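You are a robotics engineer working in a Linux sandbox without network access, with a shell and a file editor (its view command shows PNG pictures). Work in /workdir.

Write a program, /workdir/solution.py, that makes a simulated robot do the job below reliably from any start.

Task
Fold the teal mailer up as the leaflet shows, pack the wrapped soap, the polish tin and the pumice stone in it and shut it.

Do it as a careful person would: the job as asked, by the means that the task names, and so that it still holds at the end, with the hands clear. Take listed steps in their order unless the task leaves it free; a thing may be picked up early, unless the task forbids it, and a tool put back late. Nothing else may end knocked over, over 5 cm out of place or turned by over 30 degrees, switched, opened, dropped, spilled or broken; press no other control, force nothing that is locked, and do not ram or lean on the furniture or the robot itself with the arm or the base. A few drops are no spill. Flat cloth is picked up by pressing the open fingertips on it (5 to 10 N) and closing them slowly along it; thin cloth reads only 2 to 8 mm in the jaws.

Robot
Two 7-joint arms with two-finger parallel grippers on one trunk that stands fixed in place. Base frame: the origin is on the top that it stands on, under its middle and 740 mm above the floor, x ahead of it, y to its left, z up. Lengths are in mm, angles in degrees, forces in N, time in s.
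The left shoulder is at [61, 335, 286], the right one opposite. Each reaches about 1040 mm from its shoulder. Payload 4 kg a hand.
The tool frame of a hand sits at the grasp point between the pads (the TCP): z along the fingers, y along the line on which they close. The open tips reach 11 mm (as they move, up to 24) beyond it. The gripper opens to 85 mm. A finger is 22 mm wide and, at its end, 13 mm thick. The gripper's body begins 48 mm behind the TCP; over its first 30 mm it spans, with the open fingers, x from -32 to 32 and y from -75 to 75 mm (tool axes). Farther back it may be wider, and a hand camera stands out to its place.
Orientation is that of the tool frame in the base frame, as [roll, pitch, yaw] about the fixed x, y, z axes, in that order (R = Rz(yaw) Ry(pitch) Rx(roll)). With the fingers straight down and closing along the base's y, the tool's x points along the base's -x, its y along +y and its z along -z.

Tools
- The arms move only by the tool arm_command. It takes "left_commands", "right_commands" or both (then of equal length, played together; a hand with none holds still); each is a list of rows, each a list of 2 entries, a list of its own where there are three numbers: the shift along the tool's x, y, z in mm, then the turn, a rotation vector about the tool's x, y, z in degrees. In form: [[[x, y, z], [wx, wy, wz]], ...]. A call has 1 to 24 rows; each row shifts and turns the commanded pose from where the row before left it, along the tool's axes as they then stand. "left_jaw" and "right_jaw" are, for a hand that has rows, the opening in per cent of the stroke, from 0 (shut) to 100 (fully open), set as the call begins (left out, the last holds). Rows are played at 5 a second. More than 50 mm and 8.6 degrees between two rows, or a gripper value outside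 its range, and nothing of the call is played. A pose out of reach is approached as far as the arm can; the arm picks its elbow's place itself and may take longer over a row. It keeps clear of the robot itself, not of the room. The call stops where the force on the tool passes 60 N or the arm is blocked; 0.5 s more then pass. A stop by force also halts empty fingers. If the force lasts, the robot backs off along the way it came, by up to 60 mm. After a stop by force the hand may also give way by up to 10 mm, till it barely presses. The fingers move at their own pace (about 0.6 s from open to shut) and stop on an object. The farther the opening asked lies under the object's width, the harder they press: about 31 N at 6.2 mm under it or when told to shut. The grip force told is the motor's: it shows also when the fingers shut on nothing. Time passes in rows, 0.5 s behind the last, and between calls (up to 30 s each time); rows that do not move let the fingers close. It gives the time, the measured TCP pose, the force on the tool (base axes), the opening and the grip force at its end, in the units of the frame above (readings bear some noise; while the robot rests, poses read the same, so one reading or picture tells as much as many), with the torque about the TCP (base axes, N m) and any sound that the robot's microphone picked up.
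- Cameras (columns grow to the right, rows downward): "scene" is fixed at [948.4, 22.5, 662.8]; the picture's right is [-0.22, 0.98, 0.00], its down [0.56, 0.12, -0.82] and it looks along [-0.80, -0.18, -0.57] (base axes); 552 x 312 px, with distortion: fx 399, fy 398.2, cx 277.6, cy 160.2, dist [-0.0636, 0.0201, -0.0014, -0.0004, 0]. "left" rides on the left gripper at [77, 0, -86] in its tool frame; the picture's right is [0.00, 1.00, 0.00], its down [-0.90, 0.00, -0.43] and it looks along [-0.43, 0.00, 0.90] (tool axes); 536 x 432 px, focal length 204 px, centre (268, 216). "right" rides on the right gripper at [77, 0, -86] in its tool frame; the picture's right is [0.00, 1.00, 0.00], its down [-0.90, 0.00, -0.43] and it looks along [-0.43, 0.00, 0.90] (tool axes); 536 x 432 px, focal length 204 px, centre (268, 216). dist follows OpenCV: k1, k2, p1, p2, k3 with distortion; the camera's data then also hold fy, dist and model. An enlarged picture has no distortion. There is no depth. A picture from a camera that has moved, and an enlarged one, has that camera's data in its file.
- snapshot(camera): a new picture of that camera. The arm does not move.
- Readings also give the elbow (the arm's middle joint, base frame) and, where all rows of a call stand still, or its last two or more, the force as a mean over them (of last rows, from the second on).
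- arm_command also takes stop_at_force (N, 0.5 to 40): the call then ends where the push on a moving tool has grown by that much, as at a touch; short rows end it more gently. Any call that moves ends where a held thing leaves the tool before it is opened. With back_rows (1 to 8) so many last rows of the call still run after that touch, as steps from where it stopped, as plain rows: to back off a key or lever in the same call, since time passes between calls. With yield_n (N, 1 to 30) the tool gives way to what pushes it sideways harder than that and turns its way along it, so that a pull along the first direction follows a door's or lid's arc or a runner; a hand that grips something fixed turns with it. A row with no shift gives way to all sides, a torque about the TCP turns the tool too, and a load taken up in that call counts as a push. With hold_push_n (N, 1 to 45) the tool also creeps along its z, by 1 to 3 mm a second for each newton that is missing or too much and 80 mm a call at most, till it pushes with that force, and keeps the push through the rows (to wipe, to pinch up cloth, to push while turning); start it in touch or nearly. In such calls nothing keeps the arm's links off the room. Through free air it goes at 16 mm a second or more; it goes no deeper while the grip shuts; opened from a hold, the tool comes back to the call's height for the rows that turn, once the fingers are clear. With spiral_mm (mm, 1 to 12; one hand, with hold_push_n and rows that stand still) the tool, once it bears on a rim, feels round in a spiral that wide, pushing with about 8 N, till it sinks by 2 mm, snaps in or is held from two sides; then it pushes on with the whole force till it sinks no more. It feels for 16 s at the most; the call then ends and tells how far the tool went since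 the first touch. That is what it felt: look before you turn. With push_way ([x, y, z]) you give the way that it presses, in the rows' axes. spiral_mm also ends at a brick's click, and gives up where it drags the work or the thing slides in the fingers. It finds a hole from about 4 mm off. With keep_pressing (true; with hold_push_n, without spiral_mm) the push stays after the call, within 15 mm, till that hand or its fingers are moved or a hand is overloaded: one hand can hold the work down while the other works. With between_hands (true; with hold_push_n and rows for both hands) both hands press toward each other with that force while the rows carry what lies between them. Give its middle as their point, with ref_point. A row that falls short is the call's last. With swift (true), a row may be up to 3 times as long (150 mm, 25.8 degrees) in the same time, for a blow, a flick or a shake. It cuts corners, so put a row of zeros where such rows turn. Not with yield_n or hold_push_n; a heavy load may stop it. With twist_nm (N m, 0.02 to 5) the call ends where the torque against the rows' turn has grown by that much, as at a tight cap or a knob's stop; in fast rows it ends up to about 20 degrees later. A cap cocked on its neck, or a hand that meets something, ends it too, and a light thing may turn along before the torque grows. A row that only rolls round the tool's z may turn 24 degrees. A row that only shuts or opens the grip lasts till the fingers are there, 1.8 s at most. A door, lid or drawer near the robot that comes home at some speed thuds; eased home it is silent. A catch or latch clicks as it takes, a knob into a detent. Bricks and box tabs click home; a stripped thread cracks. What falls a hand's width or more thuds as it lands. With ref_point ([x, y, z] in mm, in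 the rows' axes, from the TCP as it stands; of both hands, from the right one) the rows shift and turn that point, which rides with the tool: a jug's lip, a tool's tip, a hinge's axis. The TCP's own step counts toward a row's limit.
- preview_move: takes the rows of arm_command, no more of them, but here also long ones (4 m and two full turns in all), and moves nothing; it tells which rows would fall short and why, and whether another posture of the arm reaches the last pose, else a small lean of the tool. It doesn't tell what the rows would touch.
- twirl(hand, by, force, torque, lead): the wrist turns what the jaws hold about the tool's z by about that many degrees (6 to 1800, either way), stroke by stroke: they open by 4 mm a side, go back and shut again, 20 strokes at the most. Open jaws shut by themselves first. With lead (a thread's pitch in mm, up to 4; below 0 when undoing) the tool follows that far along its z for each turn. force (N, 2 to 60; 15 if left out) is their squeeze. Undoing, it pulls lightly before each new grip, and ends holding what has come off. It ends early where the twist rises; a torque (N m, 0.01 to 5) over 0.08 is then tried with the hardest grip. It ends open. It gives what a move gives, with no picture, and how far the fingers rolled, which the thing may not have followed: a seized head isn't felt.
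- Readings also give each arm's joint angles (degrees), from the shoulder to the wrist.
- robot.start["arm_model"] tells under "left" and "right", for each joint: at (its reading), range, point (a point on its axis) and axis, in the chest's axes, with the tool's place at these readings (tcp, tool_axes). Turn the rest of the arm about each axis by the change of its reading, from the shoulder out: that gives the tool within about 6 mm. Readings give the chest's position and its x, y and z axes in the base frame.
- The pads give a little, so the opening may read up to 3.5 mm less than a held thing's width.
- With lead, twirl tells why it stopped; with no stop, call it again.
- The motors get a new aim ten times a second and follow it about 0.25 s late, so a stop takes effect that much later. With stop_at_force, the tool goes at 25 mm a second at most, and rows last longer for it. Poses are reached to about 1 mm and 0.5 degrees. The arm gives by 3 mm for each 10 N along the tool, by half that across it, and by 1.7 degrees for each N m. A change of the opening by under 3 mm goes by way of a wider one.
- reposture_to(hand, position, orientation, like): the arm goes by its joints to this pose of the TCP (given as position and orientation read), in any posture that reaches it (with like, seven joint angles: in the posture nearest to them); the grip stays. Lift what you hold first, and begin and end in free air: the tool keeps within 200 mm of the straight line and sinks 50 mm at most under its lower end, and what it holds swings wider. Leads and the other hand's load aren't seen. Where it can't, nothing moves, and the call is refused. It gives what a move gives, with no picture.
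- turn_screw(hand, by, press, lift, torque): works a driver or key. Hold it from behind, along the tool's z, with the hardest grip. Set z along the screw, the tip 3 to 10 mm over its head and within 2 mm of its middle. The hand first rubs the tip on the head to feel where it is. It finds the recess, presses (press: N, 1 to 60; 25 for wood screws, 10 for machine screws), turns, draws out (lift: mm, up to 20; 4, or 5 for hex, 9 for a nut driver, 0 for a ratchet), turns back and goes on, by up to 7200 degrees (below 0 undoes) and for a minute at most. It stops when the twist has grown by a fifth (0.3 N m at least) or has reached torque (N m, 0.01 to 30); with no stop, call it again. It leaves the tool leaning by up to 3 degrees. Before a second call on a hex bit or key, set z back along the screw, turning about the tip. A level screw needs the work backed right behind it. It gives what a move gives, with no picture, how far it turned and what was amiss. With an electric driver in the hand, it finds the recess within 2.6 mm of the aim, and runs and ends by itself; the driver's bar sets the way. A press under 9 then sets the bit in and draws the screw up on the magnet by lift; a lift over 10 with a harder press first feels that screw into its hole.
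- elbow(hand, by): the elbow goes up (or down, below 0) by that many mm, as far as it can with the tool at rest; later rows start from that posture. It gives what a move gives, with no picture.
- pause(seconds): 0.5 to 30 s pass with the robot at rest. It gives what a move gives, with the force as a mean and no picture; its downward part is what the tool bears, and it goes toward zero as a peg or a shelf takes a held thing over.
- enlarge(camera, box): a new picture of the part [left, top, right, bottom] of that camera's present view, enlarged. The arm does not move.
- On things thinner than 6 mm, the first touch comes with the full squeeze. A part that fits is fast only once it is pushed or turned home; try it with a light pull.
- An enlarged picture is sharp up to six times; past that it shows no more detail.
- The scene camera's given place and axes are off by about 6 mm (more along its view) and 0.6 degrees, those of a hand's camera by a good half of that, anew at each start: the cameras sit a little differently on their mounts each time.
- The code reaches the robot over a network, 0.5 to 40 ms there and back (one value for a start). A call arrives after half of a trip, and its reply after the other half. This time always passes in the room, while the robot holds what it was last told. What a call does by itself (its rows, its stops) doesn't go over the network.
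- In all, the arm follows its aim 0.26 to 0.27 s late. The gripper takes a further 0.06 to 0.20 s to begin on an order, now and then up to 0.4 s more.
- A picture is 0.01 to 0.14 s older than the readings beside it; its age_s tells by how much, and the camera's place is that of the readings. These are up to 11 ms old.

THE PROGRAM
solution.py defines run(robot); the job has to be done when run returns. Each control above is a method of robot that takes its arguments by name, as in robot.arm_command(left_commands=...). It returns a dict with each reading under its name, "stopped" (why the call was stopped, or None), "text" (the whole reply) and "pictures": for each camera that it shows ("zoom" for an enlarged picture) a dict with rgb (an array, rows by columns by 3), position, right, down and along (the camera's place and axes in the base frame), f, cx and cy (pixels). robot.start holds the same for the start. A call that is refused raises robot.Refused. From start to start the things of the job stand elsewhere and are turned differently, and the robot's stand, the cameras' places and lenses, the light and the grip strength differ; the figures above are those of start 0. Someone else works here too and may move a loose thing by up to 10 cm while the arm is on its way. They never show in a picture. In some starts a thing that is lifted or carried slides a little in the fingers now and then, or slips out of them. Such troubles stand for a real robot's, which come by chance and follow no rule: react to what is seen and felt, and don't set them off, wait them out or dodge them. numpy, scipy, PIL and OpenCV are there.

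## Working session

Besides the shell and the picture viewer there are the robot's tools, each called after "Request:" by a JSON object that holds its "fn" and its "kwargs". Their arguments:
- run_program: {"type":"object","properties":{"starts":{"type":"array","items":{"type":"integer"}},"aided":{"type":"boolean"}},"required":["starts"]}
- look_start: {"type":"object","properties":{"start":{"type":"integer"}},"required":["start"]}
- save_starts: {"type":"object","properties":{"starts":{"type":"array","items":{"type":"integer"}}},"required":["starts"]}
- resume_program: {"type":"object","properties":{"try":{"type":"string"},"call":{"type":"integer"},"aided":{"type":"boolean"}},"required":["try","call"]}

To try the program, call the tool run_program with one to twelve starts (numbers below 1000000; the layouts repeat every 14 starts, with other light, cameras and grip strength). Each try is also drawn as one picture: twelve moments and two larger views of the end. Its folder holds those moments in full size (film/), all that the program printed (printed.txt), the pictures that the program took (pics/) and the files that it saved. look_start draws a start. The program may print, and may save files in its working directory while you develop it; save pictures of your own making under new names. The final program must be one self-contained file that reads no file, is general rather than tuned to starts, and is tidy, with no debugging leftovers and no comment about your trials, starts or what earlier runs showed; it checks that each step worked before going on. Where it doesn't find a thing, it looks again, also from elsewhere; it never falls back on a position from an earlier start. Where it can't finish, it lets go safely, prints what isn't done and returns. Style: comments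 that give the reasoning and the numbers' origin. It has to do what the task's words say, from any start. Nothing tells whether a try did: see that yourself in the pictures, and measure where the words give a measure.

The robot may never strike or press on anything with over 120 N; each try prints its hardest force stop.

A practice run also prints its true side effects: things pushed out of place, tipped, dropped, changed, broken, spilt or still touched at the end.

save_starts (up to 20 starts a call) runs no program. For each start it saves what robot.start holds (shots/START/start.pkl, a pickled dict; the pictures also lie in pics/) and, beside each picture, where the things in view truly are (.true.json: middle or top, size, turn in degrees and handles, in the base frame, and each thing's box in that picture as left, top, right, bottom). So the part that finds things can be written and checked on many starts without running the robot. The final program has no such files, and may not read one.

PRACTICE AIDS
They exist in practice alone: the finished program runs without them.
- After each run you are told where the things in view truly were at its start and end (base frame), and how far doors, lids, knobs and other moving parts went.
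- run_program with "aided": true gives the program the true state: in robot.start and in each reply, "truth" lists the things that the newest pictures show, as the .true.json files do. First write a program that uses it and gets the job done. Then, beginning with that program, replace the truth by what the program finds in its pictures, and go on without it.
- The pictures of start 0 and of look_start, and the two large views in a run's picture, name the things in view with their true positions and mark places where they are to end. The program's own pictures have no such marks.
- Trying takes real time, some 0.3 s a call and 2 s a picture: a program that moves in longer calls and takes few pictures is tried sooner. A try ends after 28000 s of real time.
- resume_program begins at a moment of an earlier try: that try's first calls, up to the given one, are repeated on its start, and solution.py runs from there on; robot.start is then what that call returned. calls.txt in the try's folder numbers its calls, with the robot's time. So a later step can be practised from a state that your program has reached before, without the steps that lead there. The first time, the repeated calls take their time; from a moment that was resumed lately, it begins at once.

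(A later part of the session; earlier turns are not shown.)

```bash
cd /workdir && cat s/eyes.py
```

```text
# ------------------------------------------------------------------- seeing
class Chart:
    """A grid on the bench."""

    def __init__(self, centre, half, step):
        self.step, self.corner = step, np.array(centre[:2], float) - half
        self.shape = tuple((np.full(2, 2) * half / step + 1).astype(int))
        self.xy = np.stack(np.indices(self.shape), -1) * step + self.corner

    def read(self, values, points):
        i = np.clip(((points[..., :2] - self.corner) / self.step + 0.5).astype(int), 0, np.array(self.shape) - 1)
        return values[i[..., 0], i[..., 1]]


BENCH = Chart((250, 0), (500, 850), 4)  # all that the hands reach


def paint(mask, outlines):
    for corners in outlines:
        if len(corners) > 2:
            cv2.fillConvexPoly(mask, cv2.convexHull(np.clip(8 * corners, -1e5, 1e5).astype(np.int32)), 1, shift=3)
    return mask


def sample(image, pixels):
    """Values at rows of pixels; 0 outside the picture."""
    return cv2.remap(image, np.float32(pixels), None, cv2.INTER_LINEAR) if len(pixels) else np.zeros(pixels.shape[:-1])


class View:
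    """A picture. `mount` is how its camera sits other than told: three shifts (mm) and three turns (degrees)."""

    def __init__(self, camera, picture, mount, robot_parts):
        self.camera, self.mount = camera, mount
        self.position = np.array(picture["position"], float)
        self.axes = np.array([picture["right"], picture["down"], picture["along"]], float)
        self.f = np.array([picture["f"], picture.get("fy") or picture["f"]])
        self.centre = np.array([picture["cx"], picture["cy"]])
        self.rgb = np.array(picture["rgb"], np.float32)
        if picture.get("dist") is not None:
            lens = np.array([[self.f[0], 0, self.centre[0]], [0, self.f[1], self.centre[1]], [0, 0, 1]])
            self.rgb = cv2.undistort(self.rgb, lens, np.array(picture["dist"], float))
        r, g, b = np.moveaxis(cv2.GaussianBlur(self.rgb, (0, 0), 0.7), -1, 0)
        # (g - r) / (g + r) is 0.2 and more on the card, also in shade, and below 0.05 on bench, floor and robot.
        self.green = g - r
        self.teal = (g - r > 0.1 * (g + r) + 2) & (abs(b - g) < 0.17 * g + 3)
        self.tint = np.dstack([np.log((r + 8) / (g + 8)), np.log((b + 8) / (g + 8))])
        robot = paint(np.zeros(g.shape, np.uint8), [self.project(p[self.depth(p) > 15]) for p in robot_parts])
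        self.open = np.float32(cv2.dilate(robot, np.ones((9, 9), np.uint8)) == 0)
        self.open[[0, -1]] = self.open[:, [0, -1]] = 0
        self.vote = np.where(self.teal, 1, -self.open)

    def depth(self, points):
        return (points - self.position) @ self.axes[2]

    def project(self, points):
        d = ((points - self.position) @ self.axes.T - self.mount[:3]) @ Rotation.from_rotvec(self.mount[3:], True).as_matrix()
        return d[..., :2] / np.maximum(d[..., 2:], 1) * self.f + self.centre

    def shadow(self, corners):
        """Which pixels the panels cover."""
        outlines = np.split(self.project(np.vstack(corners)), np.cumsum([len(c) for c in corners]))
        return paint(np.zeros(self.teal.shape, np.uint8), outlines)

    def edges(self, rim, corners, reach):
        """Looks for the card's outline up to `reach` mm beside where the model has it.

        Gives the rim points that should show, on which face of the card, the way out in the picture, the
        size of a pixel in mm, and the pixels where the outline is (nan where none was found)."""
        pixels, depth, covered = self.project(rim), self.depth(rim[:, 0]), np.float32(self.shadow(corners))
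        out = (pixels[:, 2] - pixels[:, 0])[:, ::-1] * (1, -1)
        out /= size(out)[:, None] + 1e-9
        ahead, behind = (sample(covered, pixels[:, :1] + way * out[:, None]) for way in (4, -4))
        out *= np.where(ahead < behind, 1, -1)
        face = (((pixels[:, 1] - pixels[:, 0]) * out).sum(1) > 0).astype(int)
        at = pixels[np.arange(len(rim)), face]
        probes = at[:, None] + np.array([[-3], [2.5], [6]]) * out[:, None]
        index = np.flatnonzero((abs(sample(covered, probes) - (1, 0, 0)).sum(1) < 0.2)
                               & (sample(self.open, probes)[:, 1] > 0.9) & (depth > 40))
        at, out, pixel = at[index], out[index], depth[index] / self.f[0]
        steps = np.arange(-45, 45.1, 0.5)
        line = at[:, None] + steps[:, None] * out[:, None]
        drop = -ndimage.gaussian_filter1d(sample(self.green, line), 2, axis=1, order=1)
        teal, other_stuff = sample(self.vote, line) > 0, sample(self.vote, line) < 0
        away = abs(steps) / np.maximum(2.5, reach / pixel)[:, None]
        score = drop * np.roll(teal, 6, 1) * np.roll(other_stuff, -6, 1) * np.maximum(0, 1 - away ** 2) ** 0.2
        peak = drop * (abs(steps - steps[score.argmax(1), None]) < 1.1)
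        peak = np.maximum(0, peak - 0.8 * peak.max(1, keepdims=True)) + 1e-9
        found = at + out * (peak @ steps / peak.sum(1))[:, None]
        found[score.max(1) < 1] = np.nan
        return index, face[index], out, pixel, found


def shape_of(M, folds):
    """The card's rim points (lower face, upper face, a step along the rim) and its panels' corners, in the base frame."""
    return M.out(np.vstack(folded(RIMS, folds))), [M.out(corners) for corners in folded(CORNERS, folds)]


def search(views, centre, folds, far, turns):
    """The places within `far` mm where the card would lie on most teal, best first."""
    points, chart = card(folds)[::11], Chart(centre, far, 12)
    found = []
    for yaw in turns:
        spots = points @ rot(Z, yaw).T + lifted(chart.xy.reshape(-1, 1, 2), 0)
        score = sum(sample(view.vote, view.project(spots)).mean(1) for view in views)
        found.append((score.max(), Frame(*chart.xy.reshape(-1, 2)[score.argmax()], yaw)))
    return [M for _, M in sorted(found, key=lambda f: -f[0])]


def fit(views, M, folds, doubt, loose=None, mounts=()):
    """Draws the model's outline onto the outline in the pictures.

    `doubt` (mm) and `loose` (degrees for each fold) say how far it may be off; `mounts` are cameras
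    to calibrate, each with its tolerances. Gives place, folds and the share of the outline that fits."""
    loose = loose or {}
    first = np.concatenate([[*M.c[:2], M.yaw], [folds.get(name, 0) for name in loose], *[m for m, _ in mounts]])
    sigma = np.concatenate([[doubt, doubt, doubt / 2], list(loose.values()), *[s for _, s in mounts]])

    def take(x):
        for i, (mount, _) in enumerate(mounts):
            mount[:] = x[3 + len(loose) + 6 * i:][:6]
        return Frame(*x[:3]), {**folds, **dict(zip(loose, x[3:]))}

    def misses(rim, matches):
        return np.concatenate([((view.project(rim[i, face]) - found) * out).sum(1) * pixel
                               for view, (i, face, out, pixel, found) in zip(views, matches)])

    x = first.copy()
    for reach in np.geomspace(max(3 * doubt, 1.5 * max([0, *loose.values()]), 6), 3, 7):
        rim, corners = shape_of(*take(x))
        matches = [view.edges(rim, corners, reach) for view in views]
        miss = misses(rim, matches)
        slopes = np.column_stack([misses(shape_of(*take(x + 0.05 * d))[0], matches) - miss for d in np.eye(len(x))]) / 0.05
        good = np.isfinite(miss)
        # Neighbouring rim points err together, so that each counts like one of 3 mm or 2 pixels.
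        noise = np.hypot(3, 2 * np.concatenate([m[3] for m in matches]))[good]
        step = np.zeros(len(x))
        for _ in range(5):
            weight = 1 / noise ** 2 / (1 + ((miss[good] + slopes[good] @ step) / (reach / 2.5)) ** 2)
            weighted = slopes[good].T * weight
            step = np.linalg.solve(weighted @ slopes[good] + np.diag(sigma ** -2),
                                   (first - x) / sigma ** 2 - weighted @ miss[good])
        x += step
    return *take(x), float((abs(miss[good]) < 2.5).sum() / (len(miss) + 10))


def mismatch(views, M, folds):
    """The area (cm2, the mean of the views) where model and teal differ."""
    corners = [M.out(corners) for corners in folded(CORNERS, folds)]
    areas = [view.open[view.shadow(corners) != view.teal].sum() * (view.depth(M.c) / view.f[0]) ** 2 for view in views]
    return np.mean(areas) / 100


def likeliest(views, M, folds, states, reluctance=0):
    """The folds with that one of some changes which explains the teal best; a large change has to explain more."""
    def cost(state):
        change = sum(abs(angle - folds.get(name, 0)) for name, angle in state.items())
        return mismatch(views, M, {**folds, **state}) + change / 100 + reluctance * bool(state)
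    return {**folds, **min(states, key=cost)}


def bench_tint(views, M):
    """The colour that one camera gives the bench: the commonest one round the flat blank."""
    colours = []
    for view in views:
        beside = ndimage.distance_transform_edt(view.shadow(shape_of(M, {})[1]) == 0) * view.depth(M.c) / view.f[0]
        colours.append(view.tint[(beside > 10) & (beside < 50) & (view.vote < 0)])
    colours = np.vstack(colours)
    tint = np.median(colours, 0)
    for _ in range(3):
        tint = np.median(colours[size(colours - tint) < 0.08], 0)
    return tint


def blend(views, images, chart, z):
    """The mean of images on a level plane, the sharper ones counting more, and where any shows it with under 5 mm a pixel."""
    total, count, points = 0, 0, lifted(chart.xy, z)
    for view, image in zip(views, images):
        pixels, sharpness = view.project(points), view.position[2] * view.f[0] / ((points - view.position) ** 2).sum(2)
        weight = (sample(view.open, pixels) > 0.99) * sharpness ** 2
        total, count = total + weight[..., None] * np.atleast_3d(sample(np.float32(image), pixels)), count + weight
    seen = count > 0.2 ** 2
    return *np.moveaxis(total, 2, 0) / np.where(seen, count, np.inf), seen


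def bench_layout(views, tints, M):
    """The bench's near edge (outward normal, distance), and the cells of BENCH that are bare and that are taken."""
    # Shade leaves the bench's tint within 0.04; the neighbours' boards and the room's floor are 0.15 off.
    strange, seen = blend(views, [ramp(size(view.tint - tints[view.camera]), 0.04, 0.12) for view in views], BENCH, 0)
    blank = paint(np.zeros(BENCH.shape, np.uint8), [(c[:, :2] - BENCH.corner)[:, ::-1] / BENCH.step for c in shape_of(M, {})[1]])
    blank = ndimage.binary_dilation(blank, iterations=3)
    near = seen & ~blank & (size(BENCH.xy - M.c[:2]) < 550)
    places, gain, lines = BENCH.xy[near] - M.c[:2], strange[near] - 0.5, []
    for angle in np.arange(0, 360, 0.5):  # the longest line with bench on this side and other colours beyond
        normal = heading(angle)
        profile = np.cumsum(np.bincount(np.maximum(places @ normal[:2], 0).astype(int), gain, 400)[:400])
        step = (profile[60:] + profile[:-60] - 2 * profile[30:-30]) * (2 - normal @ M.R @ V)
        lines.append((step.max(), normal, M.c @ normal + 30 + step.argmax()))
    _, normal, distance = max(lines, key=lambda line: line[0])
    distance -= 4  # the bench's front face has the colour of its top
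    on_bench = BENCH.xy @ normal[:2] < distance - 10
    return normal, distance, on_bench & (blank | seen & (strange < 0.5)), on_bench & ~blank & (strange > 0.7)


# length, width, and the height at which a thing's colour gives its middle from any side; all are 18 mm tall
THINGS = {"wrapped soap": (88, 50, 9), "polish tin": (54, 54, 14), "pumice stone": (80, 36, 10)}


def likeness(view, name, tints, boxed=False):
    """How much each pixel looks like a thing (cream, blue, or speckled grey), and how much it speaks against an outline of it.

    Glare can wash out these colours, but not the card's: in the mailer, whatever is not teal counts too."""
    red, blue = np.moveaxis(view.tint - tints[view.camera], -1, 0)
    yellowish = ramp(blue, -0.06, -0.14)  # like the soap, and the neighbours' wooden boards
    if name == "wrapped soap":
        like = yellowish * ramp(red + 0.2 * blue, 0.08, 0.03) * ~view.teal
    elif name == "polish tin":
        glaring = ramp(blue, 0.05, 0.11) * ramp(red, -0.02, -0.06) * ~view.teal
        like = np.maximum(ramp(blue, 0.22, 0.34) * ramp(red, -0.1, -0.2), 0.7 * glaring)
    else:
        light = cv2.GaussianBlur(np.log(view.rgb.sum(2) + 30), (0, 0), 0.6)
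        speckle = cv2.medianBlur(abs(light - cv2.medianBlur(light, 5)), 5)
        like = ramp(speckle, 0.006, 0.018) * ramp(np.hypot(red, blue), 0.16, 0.1)
    like = np.maximum(like, 0.7 * boxed * ~view.teal)
    return np.dstack([like, np.maximum(like, 0.5 * yellowish)])


def footprint(name, xy):
    """Distance from a thing's outline, for points in its own frame; below 0 inside."""
    length, width, _ = THINGS[name]
    if length == width:
        return size(xy[..., :2]) - width / 2
    over = abs(xy[..., :2]) - (length / 2, width / 2)
    return size(np.maximum(over, 0)) + np.minimum(over.max(-1), 0)


def outline(name):
    """Points round a thing, in its own frame."""
    length, width, _ = THINGS[name]
    if length == width:
        return np.array([heading(angle)[:2] for angle in range(0, 360, 20)]) * width / 2
    return along_outline(np.array([(-1, -1), (1, -1), (1, 1), (-1, 1)]) * (length / 2, width / 2), 15)


def find(views, looks, name, chart, allowed, above=0):
    """Where a thing's shape is most filled with its look and least ringed by it or by wood. Gives place and score (1 at best)."""
    turns = np.arange(0, 180, 10) if THINGS[name][0] > THINGS[name][1] else np.zeros(1)
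    for ring_from in (4, 0):  # first the right spot, then the exact place
        like, unlike, seen = blend(views, looks, chart, THINGS[name][2] + above)
        window, best = Chart((0, 0), 64, chart.step), (-np.inf,)
        barred = 1.0 * ~BENCH.read(allowed, chart.xy)
        for yaw in turns:
            beside, score = footprint(name, window.xy @ rot(Z, yaw)[:2, :2]), -barred
            inside = ramp(beside / chart.step, 0.5, -0.5)
            for image, part in ((like, inside), (-unlike, (1 - inside) * (beside > ring_from - 1) * (beside < ring_from + 14))):
                total, shown = (cv2.filter2D(np.float32(a), -1, part / part.sum(), borderType=cv2.BORDER_CONSTANT)
                                for a in (image, seen))
                # What is mostly hidden scores less, but its exact place must not be drawn toward the open.
                score = score + total / np.maximum(shown, 0.6 if ring_from else np.sqrt(0.6 * np.maximum(shown, 0.02)))
            best = max(best, (score.max(), *chart.xy.reshape(-1, 2)[score.argmax()], yaw))
        chart, turns = Chart(best[1:3], 76, 1), best[3] + (np.arange(-8, 8.1, 1) if len(turns) > 1 else turns)
    return Frame(*best[1:]), best[0]
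```

```bash
cd /workdir && cat s/handle.py
```

```text
# ---------------------------------------------------------- holding and moving
def moved(frame, by):
    return shifted(frame[0], np.asarray(by, float)), *frame[1:]


def presses(rise=45, **choices):
    """Holds with the shut fingers standing on flat card; the hand comes from `rise` mm above."""
    def frames(c):
        R = tool(c.camera, c.forward, c.side)
        on = tips_at((c.u, c.v, 3 - (SHUT @ R.T)[:, 2].min()), R, 0), 0, {}
        return [moved(on, rise * Z), on]
    return options(frames, lambda c: (abs(c.forward) + abs(c.side)) / 100, lambda c: c, thickness=[0], **choices)


def astride(c):
    """The frames that take a standing wall between the fingers, 35 mm deep."""
    R = tool(c.camera, c.forward, c.side)
    on = tips_at((c.u, c.v, 26 + 11 * abs(R[2, 0])), R, c.thickness)
    return [(shifted(on, -55 * R[:, 2]), 60, {}), (on, 60, {}), (on, c.thickness, {})]


def pinches(sides=(), frames=astride):
    """Holds on the front wall, and on the finished side walls."""
    def some(**choices):
        return options(frames, lambda c: (abs(c.forward) + abs(c.side)) / 100, lambda c: c, **choices)
    return (some(u=(-70, -35, 35, 70), v=[-56.5], camera=(0, 180), forward=[0], side=(0, -15, 15, -30, 30), thickness=[3])
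            + some(u=[s * 100.3 for s in sides], v=(0, -20), camera=[-90], forward=(0, 15, 30), side=[0], thickness=[10]))


# How the hand may lean along a thing that it takes, and across it. Only the first three fit into the mailer.
LEANS = [(pitch, roll) for roll in (0, -12, 12) for pitch in (0, -15, 15, -30, 30, -42, 42)]


def grasp(lean, width):
    """In a thing's own frame: the fingers across it, their lowest corner 4 mm over the bench once they are shut on it."""
    R = tool(0, *lean[::-1])
    lowest_corner = 9 - 11 * abs(R[2, 0]) - width / 2 * abs(R[2, 1])
    return shifted(tips_at((0, 0, 9), R, width), R[:, 2] * (lowest_corner - 4) / -R[2, 2])


class Handler(Watch):
    """Takes holds, and moves the mailer and the goods about."""

    def __init__(self, rig):
        super().__init__(rig)
        self.load, self.sought, self.attempted, self.packed = None, None, None, {}

    def follow(self, hand, frames, mm, deg=3, **how):
        return self.rig.move({hand: [self.M.pose(frame[0]) for frame in frames]}, mm, deg, **how)

    def ease(self, hand, frames, mm, deg=3, **how):
        """Follows frames that fold card. A crease takes under 5 N, so that a greater push means a jam."""
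        if not self.follow(hand, frames, mm, deg, stop_at_force=22, **how):
            raise Failed("the card jams")

    def sides(self):
        return [s for s in (1, -1) if ("inner", s) in self.locked]

    def let_go(self, *hands):
        for hand in hands:
            grip, self.grips[hand] = self.grips[hand], None
            if grip and grip.thickness:
                self.rig.bear(hand, 0)
                self.rig.jaws(hand, 44, 2)
                self.rig.shift(hand, -60 * self.rig.aim[hand][1][:, 2], mm=20)
                if "front" not in self.locked:
                    self.folds["front"] = 82
            elif grip:
                self.rig.shift(hand, 45 * Z, mm=15)
            if grip:
                self.rig.trail[hand] = []

    def approach(self, hand, poses, width=None):
        """Takes a hand to the first of some poses, with the other one out of their way unless it holds the mailer."""
        if self.grips[other(hand)]:
            return self.travel(hand, poses, width)
        known = list(self.dead_ends)
        try:
            self.make_way(other(hand), poses)
            self.travel(hand, poses, width)
        except NoWay:
            self.dead_ends = known
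            with contextlib.suppress(NoWay):
                self.make_way(other(hand), poses, room=330)
            self.travel(hand, poses, width)

    def hover(self, hand, option):
        """Brings a hand to an option's first frame and looks from there. False if the mailer is not where it was."""
        before = self.M
        self.approach(hand, option.poses(before), option.frames[0][1])
        self.look(hand)
        return before.off(self.M.row)[0] < 14

    def take(self, hand, option):
        """Takes an option's hold, unless the hand has it."""
        rig, grip = self.rig, option.grip
        if self.grips[hand] != grip:
            self.let_go(hand)
            if not self.hover(hand, option):
                return False
            self.grips[hand] = grip
            self.follow(hand, option.frames[:1] + [moved(option.frames[1], 15 * Z)] * (not grip.thickness), 20)
            self.follow(hand, option.frames[1:2], 15 if grip.thickness else 6)
            if grip.thickness:
                rig.jaws(hand, 0, 4)
                self.folds["front"] = 90
        if grip.thickness and not 0.45 * grip.thickness < rig.width(hand) < grip.thickness + 2.5:
            raise Failed("the wall is not between the fingers")
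        return True

    def route(self, goal, wish):
        """The first leg of the mailer's best way to a place, if any: cost, places, hand and hold. `wish` is the next hold."""
        rest, holds = card(self.folds), pinches(self.sides())
        if self.folds.get("front", 0) < 45:
            holds = presses(u=(-60, 0, 60), v=[0], camera=(0, -90, 180, 90), forward=(0, 25), side=(-25, 0, 25))
        holds = [o for o in holds if gap(o.frames[-1][0], hull(60)[FINGERS:], rest) > 3]

        def hindrance(places):
            """What the card passes on its way. Carrying lets the lid sag, so that a close shave costs much."""
            margins = self.card_margins(places, rest)
            least, ends = margins.min(0), np.minimum(margins[0], margins[-1])
            shaves = np.where(least < ends - 2, np.maximum(0, least), 999)
            return np.where(least < np.minimum(0, margins[0] - 2), PRICE, 0).sum() + 2 * crowding(shaves)

        def leg(start, end):
            places = start.toward(end)
            costs = np.array([self.rate(o, places).max(1) + (start is self.M) * self.regrasp(o)[:, 0]
                              - 0.25 * np.array([end is goal and wish == (hand, o.grip) for hand in HANDS]) for o in holds])
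            k, h = np.unravel_index(costs.argmin(), costs.shape)
            return SimpleNamespace(cost=costs[k, h] + hindrance(places), places=places, hand=HANDS[h], hold=holds[k])

        best = leg(self.M, goal)
        if best.cost > 1.2:
            places = self.places()[0]
            places = places[np.minimum(self.M.off(places), goal.off(places)) > 45]
            stops = (Frame(*row) for row in places[np.argsort(self.M.off(places) + goal.off(places))][:1500:3])
            stops = (stop for stop in stops if hindrance(self.M.toward(stop)) + hindrance(stop.toward(goal)) < best.cost - 0.5)
            for stop in itertools.islice(stops, 25):
                first = leg(self.M, stop)
                first.cost += 0.5 + leg(stop, goal).cost if first.cost < best.cost else 0
                best = min(best, first, key=lambda way: way.cost)
        return best if best.cost < np.inf else None

    def bring(self, leg):
        rig, hand, goal = self.rig, leg.hand, Frame(*leg.places[-1])
        self.let_go(other(hand))
        if not self.take(hand, leg.hold):
            return
        if leg.hold.grip.thickness:
            rig.bear(hand, 0)
            held = self.M.local(rig.aim[hand])
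            path, push = [shifted(Frame(*row).pose(held), 3 * Z) for row in self.M.toward(goal)] + [goal.pose(held)], {}
        else:  # Flat card follows the fingers that press on it by three quarters of their way, once the arm has given by 10 mm.
            rig.bear(hand, 26)
            path = [shifted(rig.aim[hand], (goal.c - self.M.c) / 0.75 + 10 * unit(goal.c - self.M.c))]
            push = dict(hold_push_n=26, push_way=(-rig.aim[hand][1][2]).tolist())
        self.make_way(other(hand), path)
        rig.move({hand: path}, 7 if push else 14, 3, **push)
        self.M = goal
        if push:
            self.let_go(hand)
            rig.aim[hand] = rig.pose(hand)
        self.look(hand)

    def hold(self, hand, option, force):
        """Takes a hold and bears down on it. False if the mailer is not where it was."""
        taken = self.take(hand, option)
        if taken:
            self.rig.bear(hand, force)
        return taken

    def take_up(self, plan, force):
        """Puts both hands where a plan begins. False if the mailer is not where it was."""
        hand, holder, self.attempted = plan.hand, other(plan.hand), plan.work.choice
        for each, option in ((hand, plan.work), (holder, plan.hold)):
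            if not option or option.grip != self.grips[each]:
                self.let_go(each)
        if not plan.hold:
            return True
        if plan.work.grip:
            return self.hold(hand, plan.work, 0) and self.hold(holder, plan.hold, force)
        return self.hold(holder, plan.hold, force) and self.hover(hand, plan.work)

    def prepare(self, works, holds=(), force=15, **how):
        """Plans a step, clears its place, brings the mailer there and holds it. Gives the working hand and its choice."""
        shunned = []
        for turn in range(16):
            plan = self.choose(works, holds, reluctance=0.1 * turn, shunned=shunned, **how)
            hand, holder = plan.hand, other(plan.hand)
            clouds = [plan.moving] + [option.cloud for option in (plan.work, plan.hold) if option]
            used = [plan.place.out(points) for points in clouds]
            wish = (hand, plan.work.grip) if plan.work.grip else (holder, holds and plan.hold.grip)
            leg = None if plan.place is self.M else self.route(plan.place, wish)
            if leg:
                used += list(spread(np.vstack([leg.places[1:], plan.place.row]), lowest(card(self.folds))))
            margins = dict(zip(OBSTACLES, self.margins(np.vstack(used))))
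            blocking = min(THINGS, key=margins.get)
            with contextlib.suppress(NoWay):
                if not leg and plan.place is not self.M:
                    shunned.append(plan.place)
                elif margins[blocking] < -2:
                    if self.set_aside(blocking, np.vstack(used)):
                        continue
                    if self.cover(self.M.row, blocking)[0] > 0.4 and "exposed" not in how:
                        self.prepare(pinches(self.sides()), exposed=[blocking])
                    else:
                        shunned.append(plan.place)
                elif leg:
                    self.bring(leg)
                elif self.take_up(plan, force):
                    return hand, plan.work.choice
        raise Failed("the mailer does not come to rest at a good place")

    # ---- the goods
    def holds(self, point):
        return len(self.sides()) == 2 and all(abs(self.M.inv(point)[:2]) < (95, 55))

    def note(self, name, frame):
        """What lies in the mailer is noted in its frame, and goes along with it."""
        self.packed.pop(name, None)
        if frame and self.holds(frame.c):
            self.packed[name] = Frame(*self.M.inv(frame.c)[:2], frame.yaw - self.M.yaw)
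        super().note(name, None if name in self.packed else frame)

    def where(self, name):
        lying = self.packed.get(name)
        return Frame(*self.M.out(lying.c)[:2], self.M.yaw + lying.yaw) if lying else self.things[name]

    def picks(self, name, lean):
        """The way to take a thing with the hand at that lean, and the turns of its frame that look the same."""
        length, width, _ = THINGS[name]
        on = shifted(grasp(lean, width), 7 * Z * (name in self.packed)), width + (12 if name in self.packed else 17), {}
        turns = table([0], [0], range(0, 360, 180 if length > width else 30))
        return Option([moved(on, 95 * Z), on], abs(lean[0]) / 70 + abs(lean[1]) / 15), turns

    def cramped(self, option, place):
        """The cost of how near a hand comes to the card on its way down to a thing. A touch on the lid tips the mailer over."""
        (above, *rest), boxes = option.poses(Frame(*place)), hull(option.frames[1][1])[FINGERS:]
        cardboard = self.M.out(card(self.folds))
        return shortfall(min(gap(pose, boxes, cardboard) for pose in [above] + between(above, rest, 35, 10)) - 2, 15)

    def best_picks(self, name):
        """For each lean, the cost for each hand and the frame that goes with it."""
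        frame, found = self.where(name), {}
        self.mark(name, 999)
        for lean in LEANS:
            option, turns = self.picks(name, lean)
            places = frame.row + turns
            costs = self.rate(option, places)
            costs += [self.cramped(option, place) if np.isfinite(cost).any() else 0 for place, cost in zip(places, costs.T)]
            found[lean] = costs.min(1), [Frame(*row) for row in places[costs.argmin(1)]]
        self.note(name, frame)
        return found

    def spot(self, name, views, centre, far, height=0):
        """Looks for a thing within `far` mm of a point."""
        boxed = far < 40 and self.holds(centre)
        for view in views * boxed:  # what the walls hide is not missing
            walls = [self.M.out(corners) for panel, corners in zip(PANELS, folded(CORNERS, self.folds)) if panel in self.locked]
            view.open *= view.shadow(walls) == 0
        looks = [likeness(view, name, self.tints, boxed) for view in views]
        allowed = self.near & (size(BENCH.xy - centre[:2]) < far)
        frame, score = find(views, looks, name, Chart(centre, far + 64, 4), allowed, height + 3 * boxed)
        if score > 0.35:
            self.note(name, frame)
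        return score > 0.35

    def pick(self, name, hand, lean):
        """Takes up a thing. False if it has been moved so far that this has to be planned anew."""
        rig, (length, width, _), option = self.rig, THINGS[name], self.picks(name, lean)[0]
        aimed = self.best_picks(name)[lean][1][HANDS.index(hand)]
        self.let_go(*HANDS)
        self.approach(hand, option.poses(aimed), option.frames[0][1])
        far = 30 if name in self.packed else 140
        for height in (35, 22, 22, 22):  # down to just over the thing, till it stays where it is
            views = [self.snap(hand), self.zoom(aimed.c, 150)]  # glare may blind the hand's camera
            if not any(self.spot(name, some, aimed.c, far) for some in (views, views[1:])) and self.sought != name:
                self.seek(name)
                return False
            seen = self.where(name)
            seen = Frame(*seen.c[:2], aimed.yaw + (length > width) * wrap(2 * (seen.yaw - aimed.yaw)) / 2)
            off, aimed, pose = aimed.off(seen.row)[0], seen, option.poses(seen)[1]
            if off > 40 or off > 4 and not rig.reaches(hand, [pose]):
                return False
            rig.move({hand: [shifted(pose, Z * height)]}, 20)
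            if height < 35 and off < 12:
                break
        self.sought = None
        if not rig.move({hand: [pose]}, 5, stop_at_force=10):
            raise Failed(f"the fingers came down on something at the {name}")
        rig.jaws(hand, 0, 4)
        if not self.carries(name, hand):
            rig.jaws(hand, option.frames[1][1])
            raise Failed(f"the fingers missed the {name}")
        self.note(name, None)
        rig.loaded, self.load = hand, (name, aimed, option)
        rig.shift(hand, 40 * Z, mm=12)
        self.check_load(name)
        return True

    def carries(self, name, hand):
        return -7 < self.rig.width(hand) - THINGS[name][1] < 5

    def slid(self, name, view, lean):
        """How far a held thing is from where it was to be gripped. At least one of its ends shows against the teal under it."""
        (p, R), (q, Q) = self.rig.pose(self.rig.loaded), grasp(lean, THINGS[name][1])
        lying, found = R @ Q.T, []
        for way, height in ((1, 2), (-1, 18)):  # the camera sees the near end's lower edge and the far end's upper one
            line = p + (np.outer(way * np.arange(90), U) + height * Z - q) @ lying.T
            teal = sample(view.vote, view.project(line)[None])[0] > 0
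            found += [way * (teal.argmax() - THINGS[name][0] / 2)] * bool(teal.any())
        off = min(found, key=abs, default=0)
        if abs(off) > 20:
            raise Failed(f"the {name} has slid in the fingers")
        return off * lying[:, 0]

    def check_load(self, name):
        if not self.carries(name, self.rig.loaded):
            raise Failed(f"the {name} is not between the fingers")

    def unload(self):
        """After a failure: puts a held thing back where it was taken. One that has slipped out is looked for under the hand."""
        rig, hand, (name, frame, option) = self.rig, self.rig.loaded, self.load
        try:
            self.check_load(name)
            self.put(name, hand, option, frame)
        except Failed:
            if self.carries(name, hand):
                raise
            rig.loaded = None
            self.note(name, Frame(*rig.aim[hand][0][:2], frame.yaw))
            self.seek(name)

    def put(self, name, hand, option, frame):
        poses = option.poses(frame)
        self.approach(hand, poses)
        self.set_down(name, hand, poses[1])
        self.note(name, frame)
        self.rig.move({hand: poses[:1]}, 20)

    def set_down(self, name, hand, pose, spare=12):
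        """Lowers a held thing till it touches, at most `spare` mm above its pose, and lets go. Gives that height."""
        rig = self.rig
        if not rig.move({hand: [shifted(pose, spare * Z)]}, 10, stop_at_force=6):
            raise Failed(f"the {name} comes down on something")
        self.check_load(name)
        rig.move({hand: [pose]}, 4, stop_at_force=6)
        rig.jaws(hand, THINGS[name][1] + 8)
        rig.loaded = None
        self.note(name, Frame(*pose[0][:2], bearing(np.cross(pose[1][:, 1], Z))))
        return max(0, rig.aim[hand][0][2] - pose[0][2])

    def seek(self, name):
        """Looks for a thing from all round its last place."""
        centre, self.sought = self.where(name).c, None
        if not self.spot(name, self.round_trip(centre, 260), centre, 400):
            raise Failed(f"the {name} is not to be found")
        self.sought = name

    def draw_out(self, name):
        """A thing may get pushed under a foot of the robot. A fingertip on its outer end drags it out. False if it lies free."""
        def dragging(camera, lean):
            on = tips_at((0, 11 * cs(lean), 18 + 11 * sn(lean)), tool(camera, lean), 0), 0, {}
            return Option([moved(on, (0, -20, 50)), on, moved(on, -85 * V)], lean / 100)

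        rig, frame, (length, width, _) = self.rig, self.where(name), THINGS[name]
        foot = min((p * (1, 1, 0) for p in (Z, *rig.shoulder.values())), key=lambda p: size(p - frame.c))
        beside = footprint(name, frame.inv(foot))
        if beside > 100 or beside > 52 and min(costs.min() for costs, _ in self.best_picks(name).values()) < 3:
            return False
        rim, away = frame.out(lifted(outline(name), 0)), unit(frame.c - foot)
        inner = frame.out(lifted(outline(name) * (1 - 16 / length, 1 - 16 / width), 0))
        places = (*inner[(inner @ away).argmax(), :2], bearing(away) + 90) + table([0], [0], range(-45, 46, 15))
        ends = rim + 85 * np.array([heading(yaw - 90) for yaw in places[:, 2]])[:, None]
        ways = [dragging(camera, lean) for camera in (90, -90) for lean in (25, 40, 52)]
        self.mark(name, 999)
        costs = np.array([self.rate(way, places) for way in ways]) + self.room_at(ends)
        self.note(name, frame)
        best = cheapest(costs, lambda k, h, i: self.cramped(ways[k], places[i]))
        if best is None:
            return False
        hand, (above, on, end) = HANDS[best[1]], ways[best[0]].poses(Frame(*places[best[2]]))
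        self.let_go(*HANDS)
        self.approach(hand, [above, on, end], 0)
        rig.move({hand: [shifted(on, 8 * Z)]}, 15)
        if not rig.move({hand: [shifted(on, -6 * Z)]}, 3, stop_at_force=4):
            rig.move({hand: [shifted(rig.aim[hand], end[0] - on[0])]}, 5, hold_push_n=8, push_way=(-on[1][2]).tolist())
            rig.aim[hand] = rig.pose(hand)
        rig.shift(hand, 70 * Z, mm=20)
        if not self.spot(name, [self.snap(hand), self.zoom(end[0], 150)], end[0], 140):
            self.seek(name)
        return True

    def room_at(self, points):
        """What it costs to have one of the goods at each set of points, from what stands near and from the card."""
        margins, cardboard = self.margins(points), cKDTree(self.M.out(lowest(card(self.folds)))[:, :2])
        return (shortfall(margins[:, -len(THINGS):].min(1), 30) + crowding(margins)
                + shortfall(cardboard.query(points[..., :2])[0].min(1) - 8, 30))

    def free_spots(self, name, used):
        """Places for a thing on the bare bench, what they cost, and what nearness to the points that are `used` adds to that."""
        frame, (length, width, _) = self.where(name), THINGS[name]
        roomy = ndimage.distance_transform_edt(self.bare & self.near) * BENCH.step > length / 2
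        places = (lifted(BENCH.xy[::5, ::5][roomy[::5, ::5]], 0)[:, None] + table([0], [0], range(0, 360, 45))).reshape(-1, 3)
        with_fingers = np.vstack([outline(name) * (1, k) for k in (0, 1, 1 + 50 / width)])
        around = spread(places, lifted(with_fingers, 5))
        self.mark(name, 999)
        costs = self.room_at(around) + size(places[:, :2] - frame.c[:2]) / 800
        behind_lid = (places[:, 1] * self.M.c[1] > 0) * (abs(places[:, 1]) < 335) * ramp(places[:, 0], 100, 0)
        costs += 3 * behind_lid  # it will bar the way there
        places, around, costs = (values[costs < 6] for values in (places, around, costs))
        takes = self.rate(self.picks(name, LEANS[0])[0], places)
        self.note(name, frame)
        away = cKDTree(used[used[:, 2] < 28, :2]).query(around[:, :2 * len(outline(name)), :2])[0].min(1)
        # A spot that is still in the way serves to pass the thing on to the other hand.
        return places, costs + np.minimum(takes.min(0) + shortfall(away - 10, 130), 4 + takes.max(0) + self.awkward(name))

    def awkward(self, name):
        """No cost if one of the hands has trouble taking a thing, else an endless one."""
        return 0 if np.min([costs for costs, _ in self.best_picks(name).values()], 0).max() > 1.2 else np.inf

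    def set_aside(self, name, used):
        """Moves a thing out of the way. False if there is no spot for it."""
        if self.draw_out(name):
            return True
        picks, (places, base) = self.best_picks(name), self.free_spots(name, used)
        ways = [self.picks(name, lean)[0] for lean in LEANS]
        costs = np.array([self.rate(way, places) + picks[lean][0][:, None] + base for way, lean in zip(ways, LEANS)])
        best = cheapest(costs, lambda k, h, i: self.cramped(ways[k], places[i]))
        if best is None:
            return False
        k, h, _ = best
        if not self.pick(name, HANDS[h], LEANS[k]):
            return True
        for _ in range(5):
            best = cheapest(self.rate(ways[k], places)[h] + base, lambda i: self.cramped(ways[k], places[i]))
            with contextlib.suppress(NoWay):
                if best:
                    self.put(name, HANDS[h], ways[k], Frame(*places[best]))
                    return True
        raise Failed(f"the {name} can't be set aside")
```

```bash
cd /workdir && cat lg && cat dev/tail.py | head -80 && grep -n "back" runs/087_start82/log.txt | cut -c1-330 | sed -n '28,60p'
```

```text
#!/bin/bash
# lg RUN fromstep [tostep]
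awk -v a=$2 -v b=${3:-$2} '/^===/{k=$2} k>=a&&k<=b' /workdir/runs/$1/log.txt | grep -v " settle \| travel .*[0-9] *$" | sed 's/  */ /g; s/dM=//; s/, /,/g; s/; the commanded pose is now the measured one//' | cut -c1-${W:-170}

import time, sys, traceback, os
RESUME=globals().get('RESUME'); STOP=globals().get('STOP',99); N0=globals().get('N0')
LOG=open('log.txt','w',buffering=1)
def log(*a): print(*a,file=LOG)
def short(c): return c and ' '.join(f'{k[:3]}={v}' for k,v in vars(c).items() if k not in('force','thickness'))
KEY={'front':'fw','back':'bw','lid':'l','tuck':'tf'}
for s_,c_ in((1,'r'),(-1,'l')):
    for n_,k_ in(('front ear','fe'),('back ear','be'),('outer','ow'),('top','wt'),('inner','iw'),('wing','lw')): KEY[n_,s_]=c_+k_
class Tap:
    def __init__(s,robot): s.r=robot; s.n=0; s.start=robot.start; s.Refused=robot.Refused; s.T={}; s.A={}; s.job=None; s.t=0; s.pics=0; s.take(robot.start)
    def take(s,r):
        ch=[]
        for t in r.get('truth') or []:
            s.T[t['name']]=t
            if t['name'].startswith('teal mailer ') and 'now' in t:
                k=''.join(w[0] for w in t['name'][12:].split())
                if abs(s.A.get(k,0)-t['now'])>1.5: ch.append(f"{k}={t['now']:.0f}"); s.A[k]=t['now']
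        return ' '.join(ch)
    def tm(s):
        t=s.T.get('teal mailer'); M=s.job.M
        return f"dM={M.inv([*t['centre'][:2],0])[:2].round().astype(int).tolist()},{t['yaw']-M.yaw:.1f}"+(f",tilt{t['tilt']}" if t['tilt'] else '') if t and M else ''
    def __getattr__(s,name):
        f=getattr(s.r,name)
        def call(**k):
            s.n+=1
            try: r=f(**k)
            except s.Refused as e: log(s.n,name,'REFUSED',e); raise
            ch=s.take(r); s.t=r.get('time',s.t)
            fr=[x for x in traceback.extract_stack()[:-1] if x.name not in('call','move','follow','shift','jaws','draw_near','<lambda>','<listcomp>','<genexpr>')][-1]
            if name in('arm_command','pause'):
                M=s.job.M or Frame(0,0,0); out=[]
                for h in HANDS:
                    if h+'_commands' in k or name=='pause':
                        R=Rotation.from_euler('xyz',r[h+'_orientation'],degrees=True).as_matrix(); w=r[h+'_width']
                        out.append(f"{h[0].upper()}{M.inv(r[h+'_position']+R[:,2]*tip_z(np.clip(w,0,85))).round().astype(int).tolist()} F{(np.array(r[h+'_ft_force'])@M.R).round().astype(int).tolist()} w{w:.1f}".replace(', ',',')+(f" lean{np.degrees(np.arcsin(R[:,2]@M.R))[:2].round(1)}" if fr.name=='bite' else ''))
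                    elif size(np.array(r[h+'_ft_force']))>4: out.append(f"({h[0]}F{(np.array(r[h+'_ft_force'])@M.R).round().astype(int).tolist()})".replace(', ',','))
                for h in HANDS:
                    if h+'_commands' in k and not r['stopped'] and fr.name!='bear' and getattr(s,'want',{}).get(h) is not None and len(k[h+'_commands'])<24 and size(s.want[h]-r[h+'_position'])>9: out.append(f"OFF{((r[h+'_position']-s.want[h])@M.R).round().astype(int).tolist()}")
                heard=r['text'].split('heard')[1].split('\n')[0] if 'heard' in r['text'] else ''
                log(s.n,f"{s.t:.0f}s {fr.name}",*out,s.tm(),ch,heard,('STOP '+r['stopped']) if r['stopped'] else '','REACH '+r['text'].split('as far as the arm can')[-1].split('\n')[0][:110] if 'out of reach' in r['text'] else '')
            elif name=='reposture_to' or name=='elbow' and abs(r[k['hand']+'_joint angles'][2])>12: log(s.n,name,k['hand'],np.round(r[k['hand']+'_joint angles']).astype(int).tolist(),r['stopped'] or '')
            elif name=='preview_move':
                if 'fall short' in r['text']: log(s.n,'preview',r['text'][:260].replace('\n',' '))
            elif name in('snapshot','enlarge'):
                s.pics+=1; s.job.raw.append((s.n,k['camera'],list(r['pictures'].values())[0],dict(s.job.rig.now,pictures=None,truth=None),r.get('truth')))
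            return r
        return call
_mv=Rig.move
def move(s,paths,*a,**k):
    s.robot.want={h:p[-1][0] for h,p in paths.items()}; return _mv(s,paths,*a,**k)
Rig.move=move
_Job=Job
class Job(_Job):
    def __init__(s,rig):
        s.raw=[]; s.k=0; rig.robot.job=s; s.tap=rig.robot; super().__init__(rig)
    def choose(s,*a,**k):
        t=time.process_time(); p=super().choose(*a,**k)
        log(f'   plan {p.cost:.2f} at {p.place.row[0]} {"stay" if p.place is s.M else ""} {p.hand} [{short(p.work.choice)}] hold [{p.hold and short(p.hold.choice)}] {time.process_time()-t:.1f}s'); return p
    def look(s,*h,fn=None,**k):
        n=len(s.raw); before=(s.M.row[0],dict(s.folds),set(s.locked)); t=time.process_time()
        try: return fn() if fn else super().look(*h,**k)
        finally:
            A={''.join(w[0] for w in n[12:].split()):t['now'] for n,t in s.tap.T.items() if n.startswith('teal mailer ') and 'now' in t}
            log(f'   look#{s.tap.n} {s.M.row[0]} {s.tap.tm()} share {getattr(s,"share",0):.2f}',*[f"{KEY.get(n,n)}={a:.0f}/{A.get(KEY.get(n),np.nan):.0f}" for n,a in s.folds.items() if n not in s.locked],f'{time.process_time()-t:.1f}s')
            raw=[(a,b,dict(c,rgb=cv2.imencode('.png',np.array(c['rgb']))[1]),d,e) for a,b,c,d,e in s.raw[n:]]
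            pickle.dump(dict(before=before,k=k,raw=raw,T=s.tap.T,mounts=s.mounts,tints=s.tints,after=(s.M.row[0],s.folds)),open(f'look{s.tap.n:04d}.pkl','wb')); del s.raw[:]
    def note(s,name,frame):
        super().note(name,frame); t=s.tap.T.get(name)
        if frame and t and traceback.extract_stack()[-2].name in('spot','survey'): log('   see',name,frame.row[0],'true',t['centre'],t['yaw'])
    def save(s):
        d={k:v for k,v in vars(s).items() if k not in('rig','views','scene','raw','tap','M','things','beside','bare','near','k','load','attempted','tried','res')}
        d['packed']={k:f.row[0] for k,f in s.packed.items()}
        pickle.dump((s.tap.n,d,s.M.row[0],{k:f and f.row[0] for k,f in s.things.items()},s.rig.aim,s.tap.T,s.tap.A),open(f'state{s.k:02d}.pkl','wb'))
        if not os.path.exists('world.pkl'): pickle.dump((s.beside.astype(np.float16),s.bare,s.near),open('world.pkl','wb'))
    def restore(s,d,k):
        s.tap.n,v,M,things,aim,s.tap.T,s.tap.A=pickle.load(open(f'/workdir/{d}/state{k:02d}.pkl','rb')); vars(s).update(v); s.M=Frame(*M); s.rig.aim=aim; pk=fixp(s.packed); s.packed={}
        b,s.bare,s.near=pickle.load(open(f'/workdir/{d}/world.pkl','rb')); s.beside=np.float32(b if b.shape[-1]==len(OBSTACLES) else np.insert(b,3,999,-1))
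        for n,r in things.items(): s.note(n,None if r is None else Frame(*r))
        s.scene.mount=s.mounts['scene']; s.packed=pk
```

```bash
cd /workdir && for r in runs/087_start70 runs/087_start77 runs/087_start79 runs/087_start82 runs/087_start71 runs/087_start81; do echo $r; awk '/^===/{print "  ", $0} /look#/{for(i=1;i<=NF;i++) if($i ~ /^bw=/) printf "%s ", $i}' $r/log.txt | sed 's/=== *//' | cut -c1-120 | awk '/roll|second|pack|wing|tuck|shut/' | tr '\n' '|' | sed 's/  */ /g' | cut -c1-1300; echo; done
```

```text
runs/087_start70
bw=79/79 bw=80/79 bw=79/78 bw=79/78 bw=79/78 bw=78/75 9 roll the first side wall call 494 t 645 cpu 87|bw=77/75 bw=86/86 bw=80/80 bw=79/80 bw=81/79 bw=81/78 bw=86/83 10 fold the second front ear call 584 t 758 cpu 93|bw=85/83 bw=85/83 bw=85/83 bw=84/83 11 fold the second back ear call 620 t 813 cpu 96|bw=83/83 bw=84/83 12 roll the second side wall call 634 t 844 cpu 102|bw=83/83 bw=83/83 bw=85/84 13 pack the wrapped soap call 682 t 910 cpu 103|bw=87/84 14 pack the wrapped soap call 813 t 1026 cpu 108|bw=89/84 bw=88/84 16 pack the polish tin call 873 t 1091 cpu 110|bw=85/84 bw=85/84 18 pack the pumice stone call 919 t 1135 cpu 112|bw=85/84 bw=85/84 19 fold the first wing call 954 t 1169 cpu 113|bw=85/84 bw=86/84 bw=85/84 bw=84/84 bw=85/84 bw=85/84 bw=87/84 20 fold the second wing call 1012 t 1262 cpu 131|bw=85/84 bw=85/84 bw=85/84 bw=85/84 bw=85/83 21 fold the tuck flap call 1072 t 1337 cpu 135|bw=86/83 bw=85/83 bw=86/83 22 shut the lid call 1108 t 1381 cpu 137|

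runs/087_start77
bw=81/81 bw=80/79 bw=80/79 bw=79/78 bw=80/78 bw=82/78 bw=79/77 9 roll the first side wall call 541 t 732 cpu 130|bw=78/77 bw=86/86 bw=82/81 bw=82/81 bw=80/80 bw=80/79 bw=84/83 10 fold the second front ear call 631 t 844 cpu 135|bw=84/83 bw=85/83 bw=85/83 bw=85/83 11 fold the second back ear call 665 t 892 cpu 139|bw=85/83 bw=85/83 bw=86/83 12 roll the second side wall call 691 t 931 cpu 146|bw=85/83 bw=84/83 bw=85/84 13 pack the wrapped soap call 743 t 1000 cpu 147|bw=90/84 bw=90/84 15 pack the polish tin call 803 t 1061 cpu 149|bw=91/84 bw=91/84 17 pack the pumice stone call 850 t 1107 cpu 150|bw=87/84 18 pack the pumice stone call 950 t 1193 cpu 157|bw=90/84 bw=89/84 19 fold the first wing call 980 t 1224 cpu 159|bw=87/84 bw=87/84 bw=87/84 bw=89/86 20 fold the second wing call 1009 t 1268 cpu 165|bw=88/86 bw=87/86 bw=87/86 bw=88/86 bw=88/84 21 fold the tuck flap call 1057 t 1332 cpu 170|bw=88/84 bw=90/83 22 shut the lid call 1073 t 1354 cpu 171|

runs/087_start79
bw=79/78 bw=75/75 8 roll the first side wall call 281 t 377 cpu 34|bw=75/75 bw=85/85 bw=82/82 bw=82/82 bw=81/80 bw=80/79 bw=82/84 9 fold the second front ear call 368 t 485 cpu 38|bw=83/84 bw=84/84 bw=83/84 bw=84/84 10 fold the second back ear call 405 t 529 cpu 41|bw=84/84 bw=84/84 11 roll the second side wall call 417 t 556 cpu 49|bw=84/84 bw=84/84 bw=86/84 12 pack the wrapped soap call 459 t 619 cpu 50|bw=89/84 bw=89/84 14 pack the polish tin call 504 t 661 cpu 53|bw=90/84 bw=89/84 16 pack the pumice stone call 557 t 724 cpu 54|bw=85/84 bw=85/84 17 fold the first wing call 600 t 776 cpu 56|bw=85/84 bw=85/84 bw=86/84 18 fold the second wing call 628 t 816 cpu 58|bw=85/84 bw=84/84 bw=86/84 19 fold the tuck flap call 669 t 864 cpu 59|bw=85/84 bw=83/83 20 shut the lid call 687 t 888 cpu 60|

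runs/087_start82
bw=79/78 bw=79/78 bw=78/78 bw=76/75 8 roll the first side wall call 295 t 389 cpu 32|bw=75/75 bw=85/85 bw=83/83 bw=83/82 bw=82/81 bw=82/80 bw=85/83 9 fold the second front ear call 375 t 496 cpu 37|bw=85/83 bw=85/83 bw=85/83 bw=85/83 10 fold the second back ear call 408 t 531 cpu 39|bw=86/83 bw=85/83 11 roll the second side wall call 421 t 559 cpu 47|bw=84/83 bw=84/83 bw=86/83 12 pack the wrapped soap call 458 t 616 cpu 48|bw=89/84 bw=88/84 14 pack the polish tin call 514 t 677 cpu 50|bw=89/84 bw=88/84 16 pack the pumice stone call 573 t 744 cpu 51|bw=86/84 bw=86/84 17 fold the first wing call 608 t 778 cpu 52|bw=86/84 bw=85/84 bw=85/84 bw=85/84 18 fold the second wing call 637 t 818 cpu 57|bw=85/84 bw=84/84 bw=81/84 bw=85/83 19 fold the tuck flap call 683 t 880 cpu 62|bw=86/83 bw=85/83 20 shut the lid call 702 t 904 cpu 62|bw=83/83 bw=79/83 bw=79/91 bw=93/91 21 shut the lid call 793 t 996 cpu 67|

runs/087_start71
bw=78/78 bw=79/78 bw=76/74 8 roll the first side wall call 306 t 390 cpu 38|bw=76/74 bw=85/84 bw=84/83 bw=84/82 bw=82/80 bw=80/79 bw=83/84 9 fold the second front ear call 398 t 499 cpu 42|bw=83/84 bw=83/84 bw=84/84 bw=84/84 10 fold the second back ear call 429 t 534 cpu 46|bw=85/84 bw=85/84 11 roll the second side wall call 441 t 561 cpu 53|bw=84/84 bw=84/84 bw=84/84 12 pack the wrapped soap call 483 t 622 cpu 54|bw=88/84 bw=88/84 14 pack the polish tin call 544 t 685 cpu 57|bw=87/84 15 pack the polish tin call 616 t 761 cpu 61| 16 pack the polish tin call 751 t 898 cpu 65| 17 pack the polish tin call 817 t 964 cpu 68| 18 pack the polish tin call 888 t 1040 cpu 69| 19 pack the polish tin call 959 t 1113 cpu 71|

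runs/087_start81
bw=79/78 bw=80/78 bw=76/73 8 roll the first side wall call 263 t 349 cpu 31|bw=75/73 bw=86/84 bw=84/82 bw=83/81 bw=85/83 9 fold the second front ear call 335 t 445 cpu 34|bw=85/83 bw=85/83 bw=85/83 bw=85/83 10 fold the second back ear call 374 t 492 cpu 38|bw=85/83 bw=84/83 bw=86/83 11 roll the second side wall call 406 t 553 cpu 56|bw=86/83 bw=85/83 bw=86/83 12 pack the wrapped soap call 446 t 612 cpu 58|bw=87/84 bw=87/84 14 pack the polish tin call 497 t 674 cpu 60|bw=87/84 15 pack the polish tin call 565 t 742 cpu 64|bw=86/84 16 pack the polish tin call 629 t 812 cpu 69| 17 pack the polish tin call 696 t 876 cpu 71| 18 pack the polish tin call 787 t 953 cpu 74| 19 pack the polish tin call 874 t 1033 cpu 76|
```

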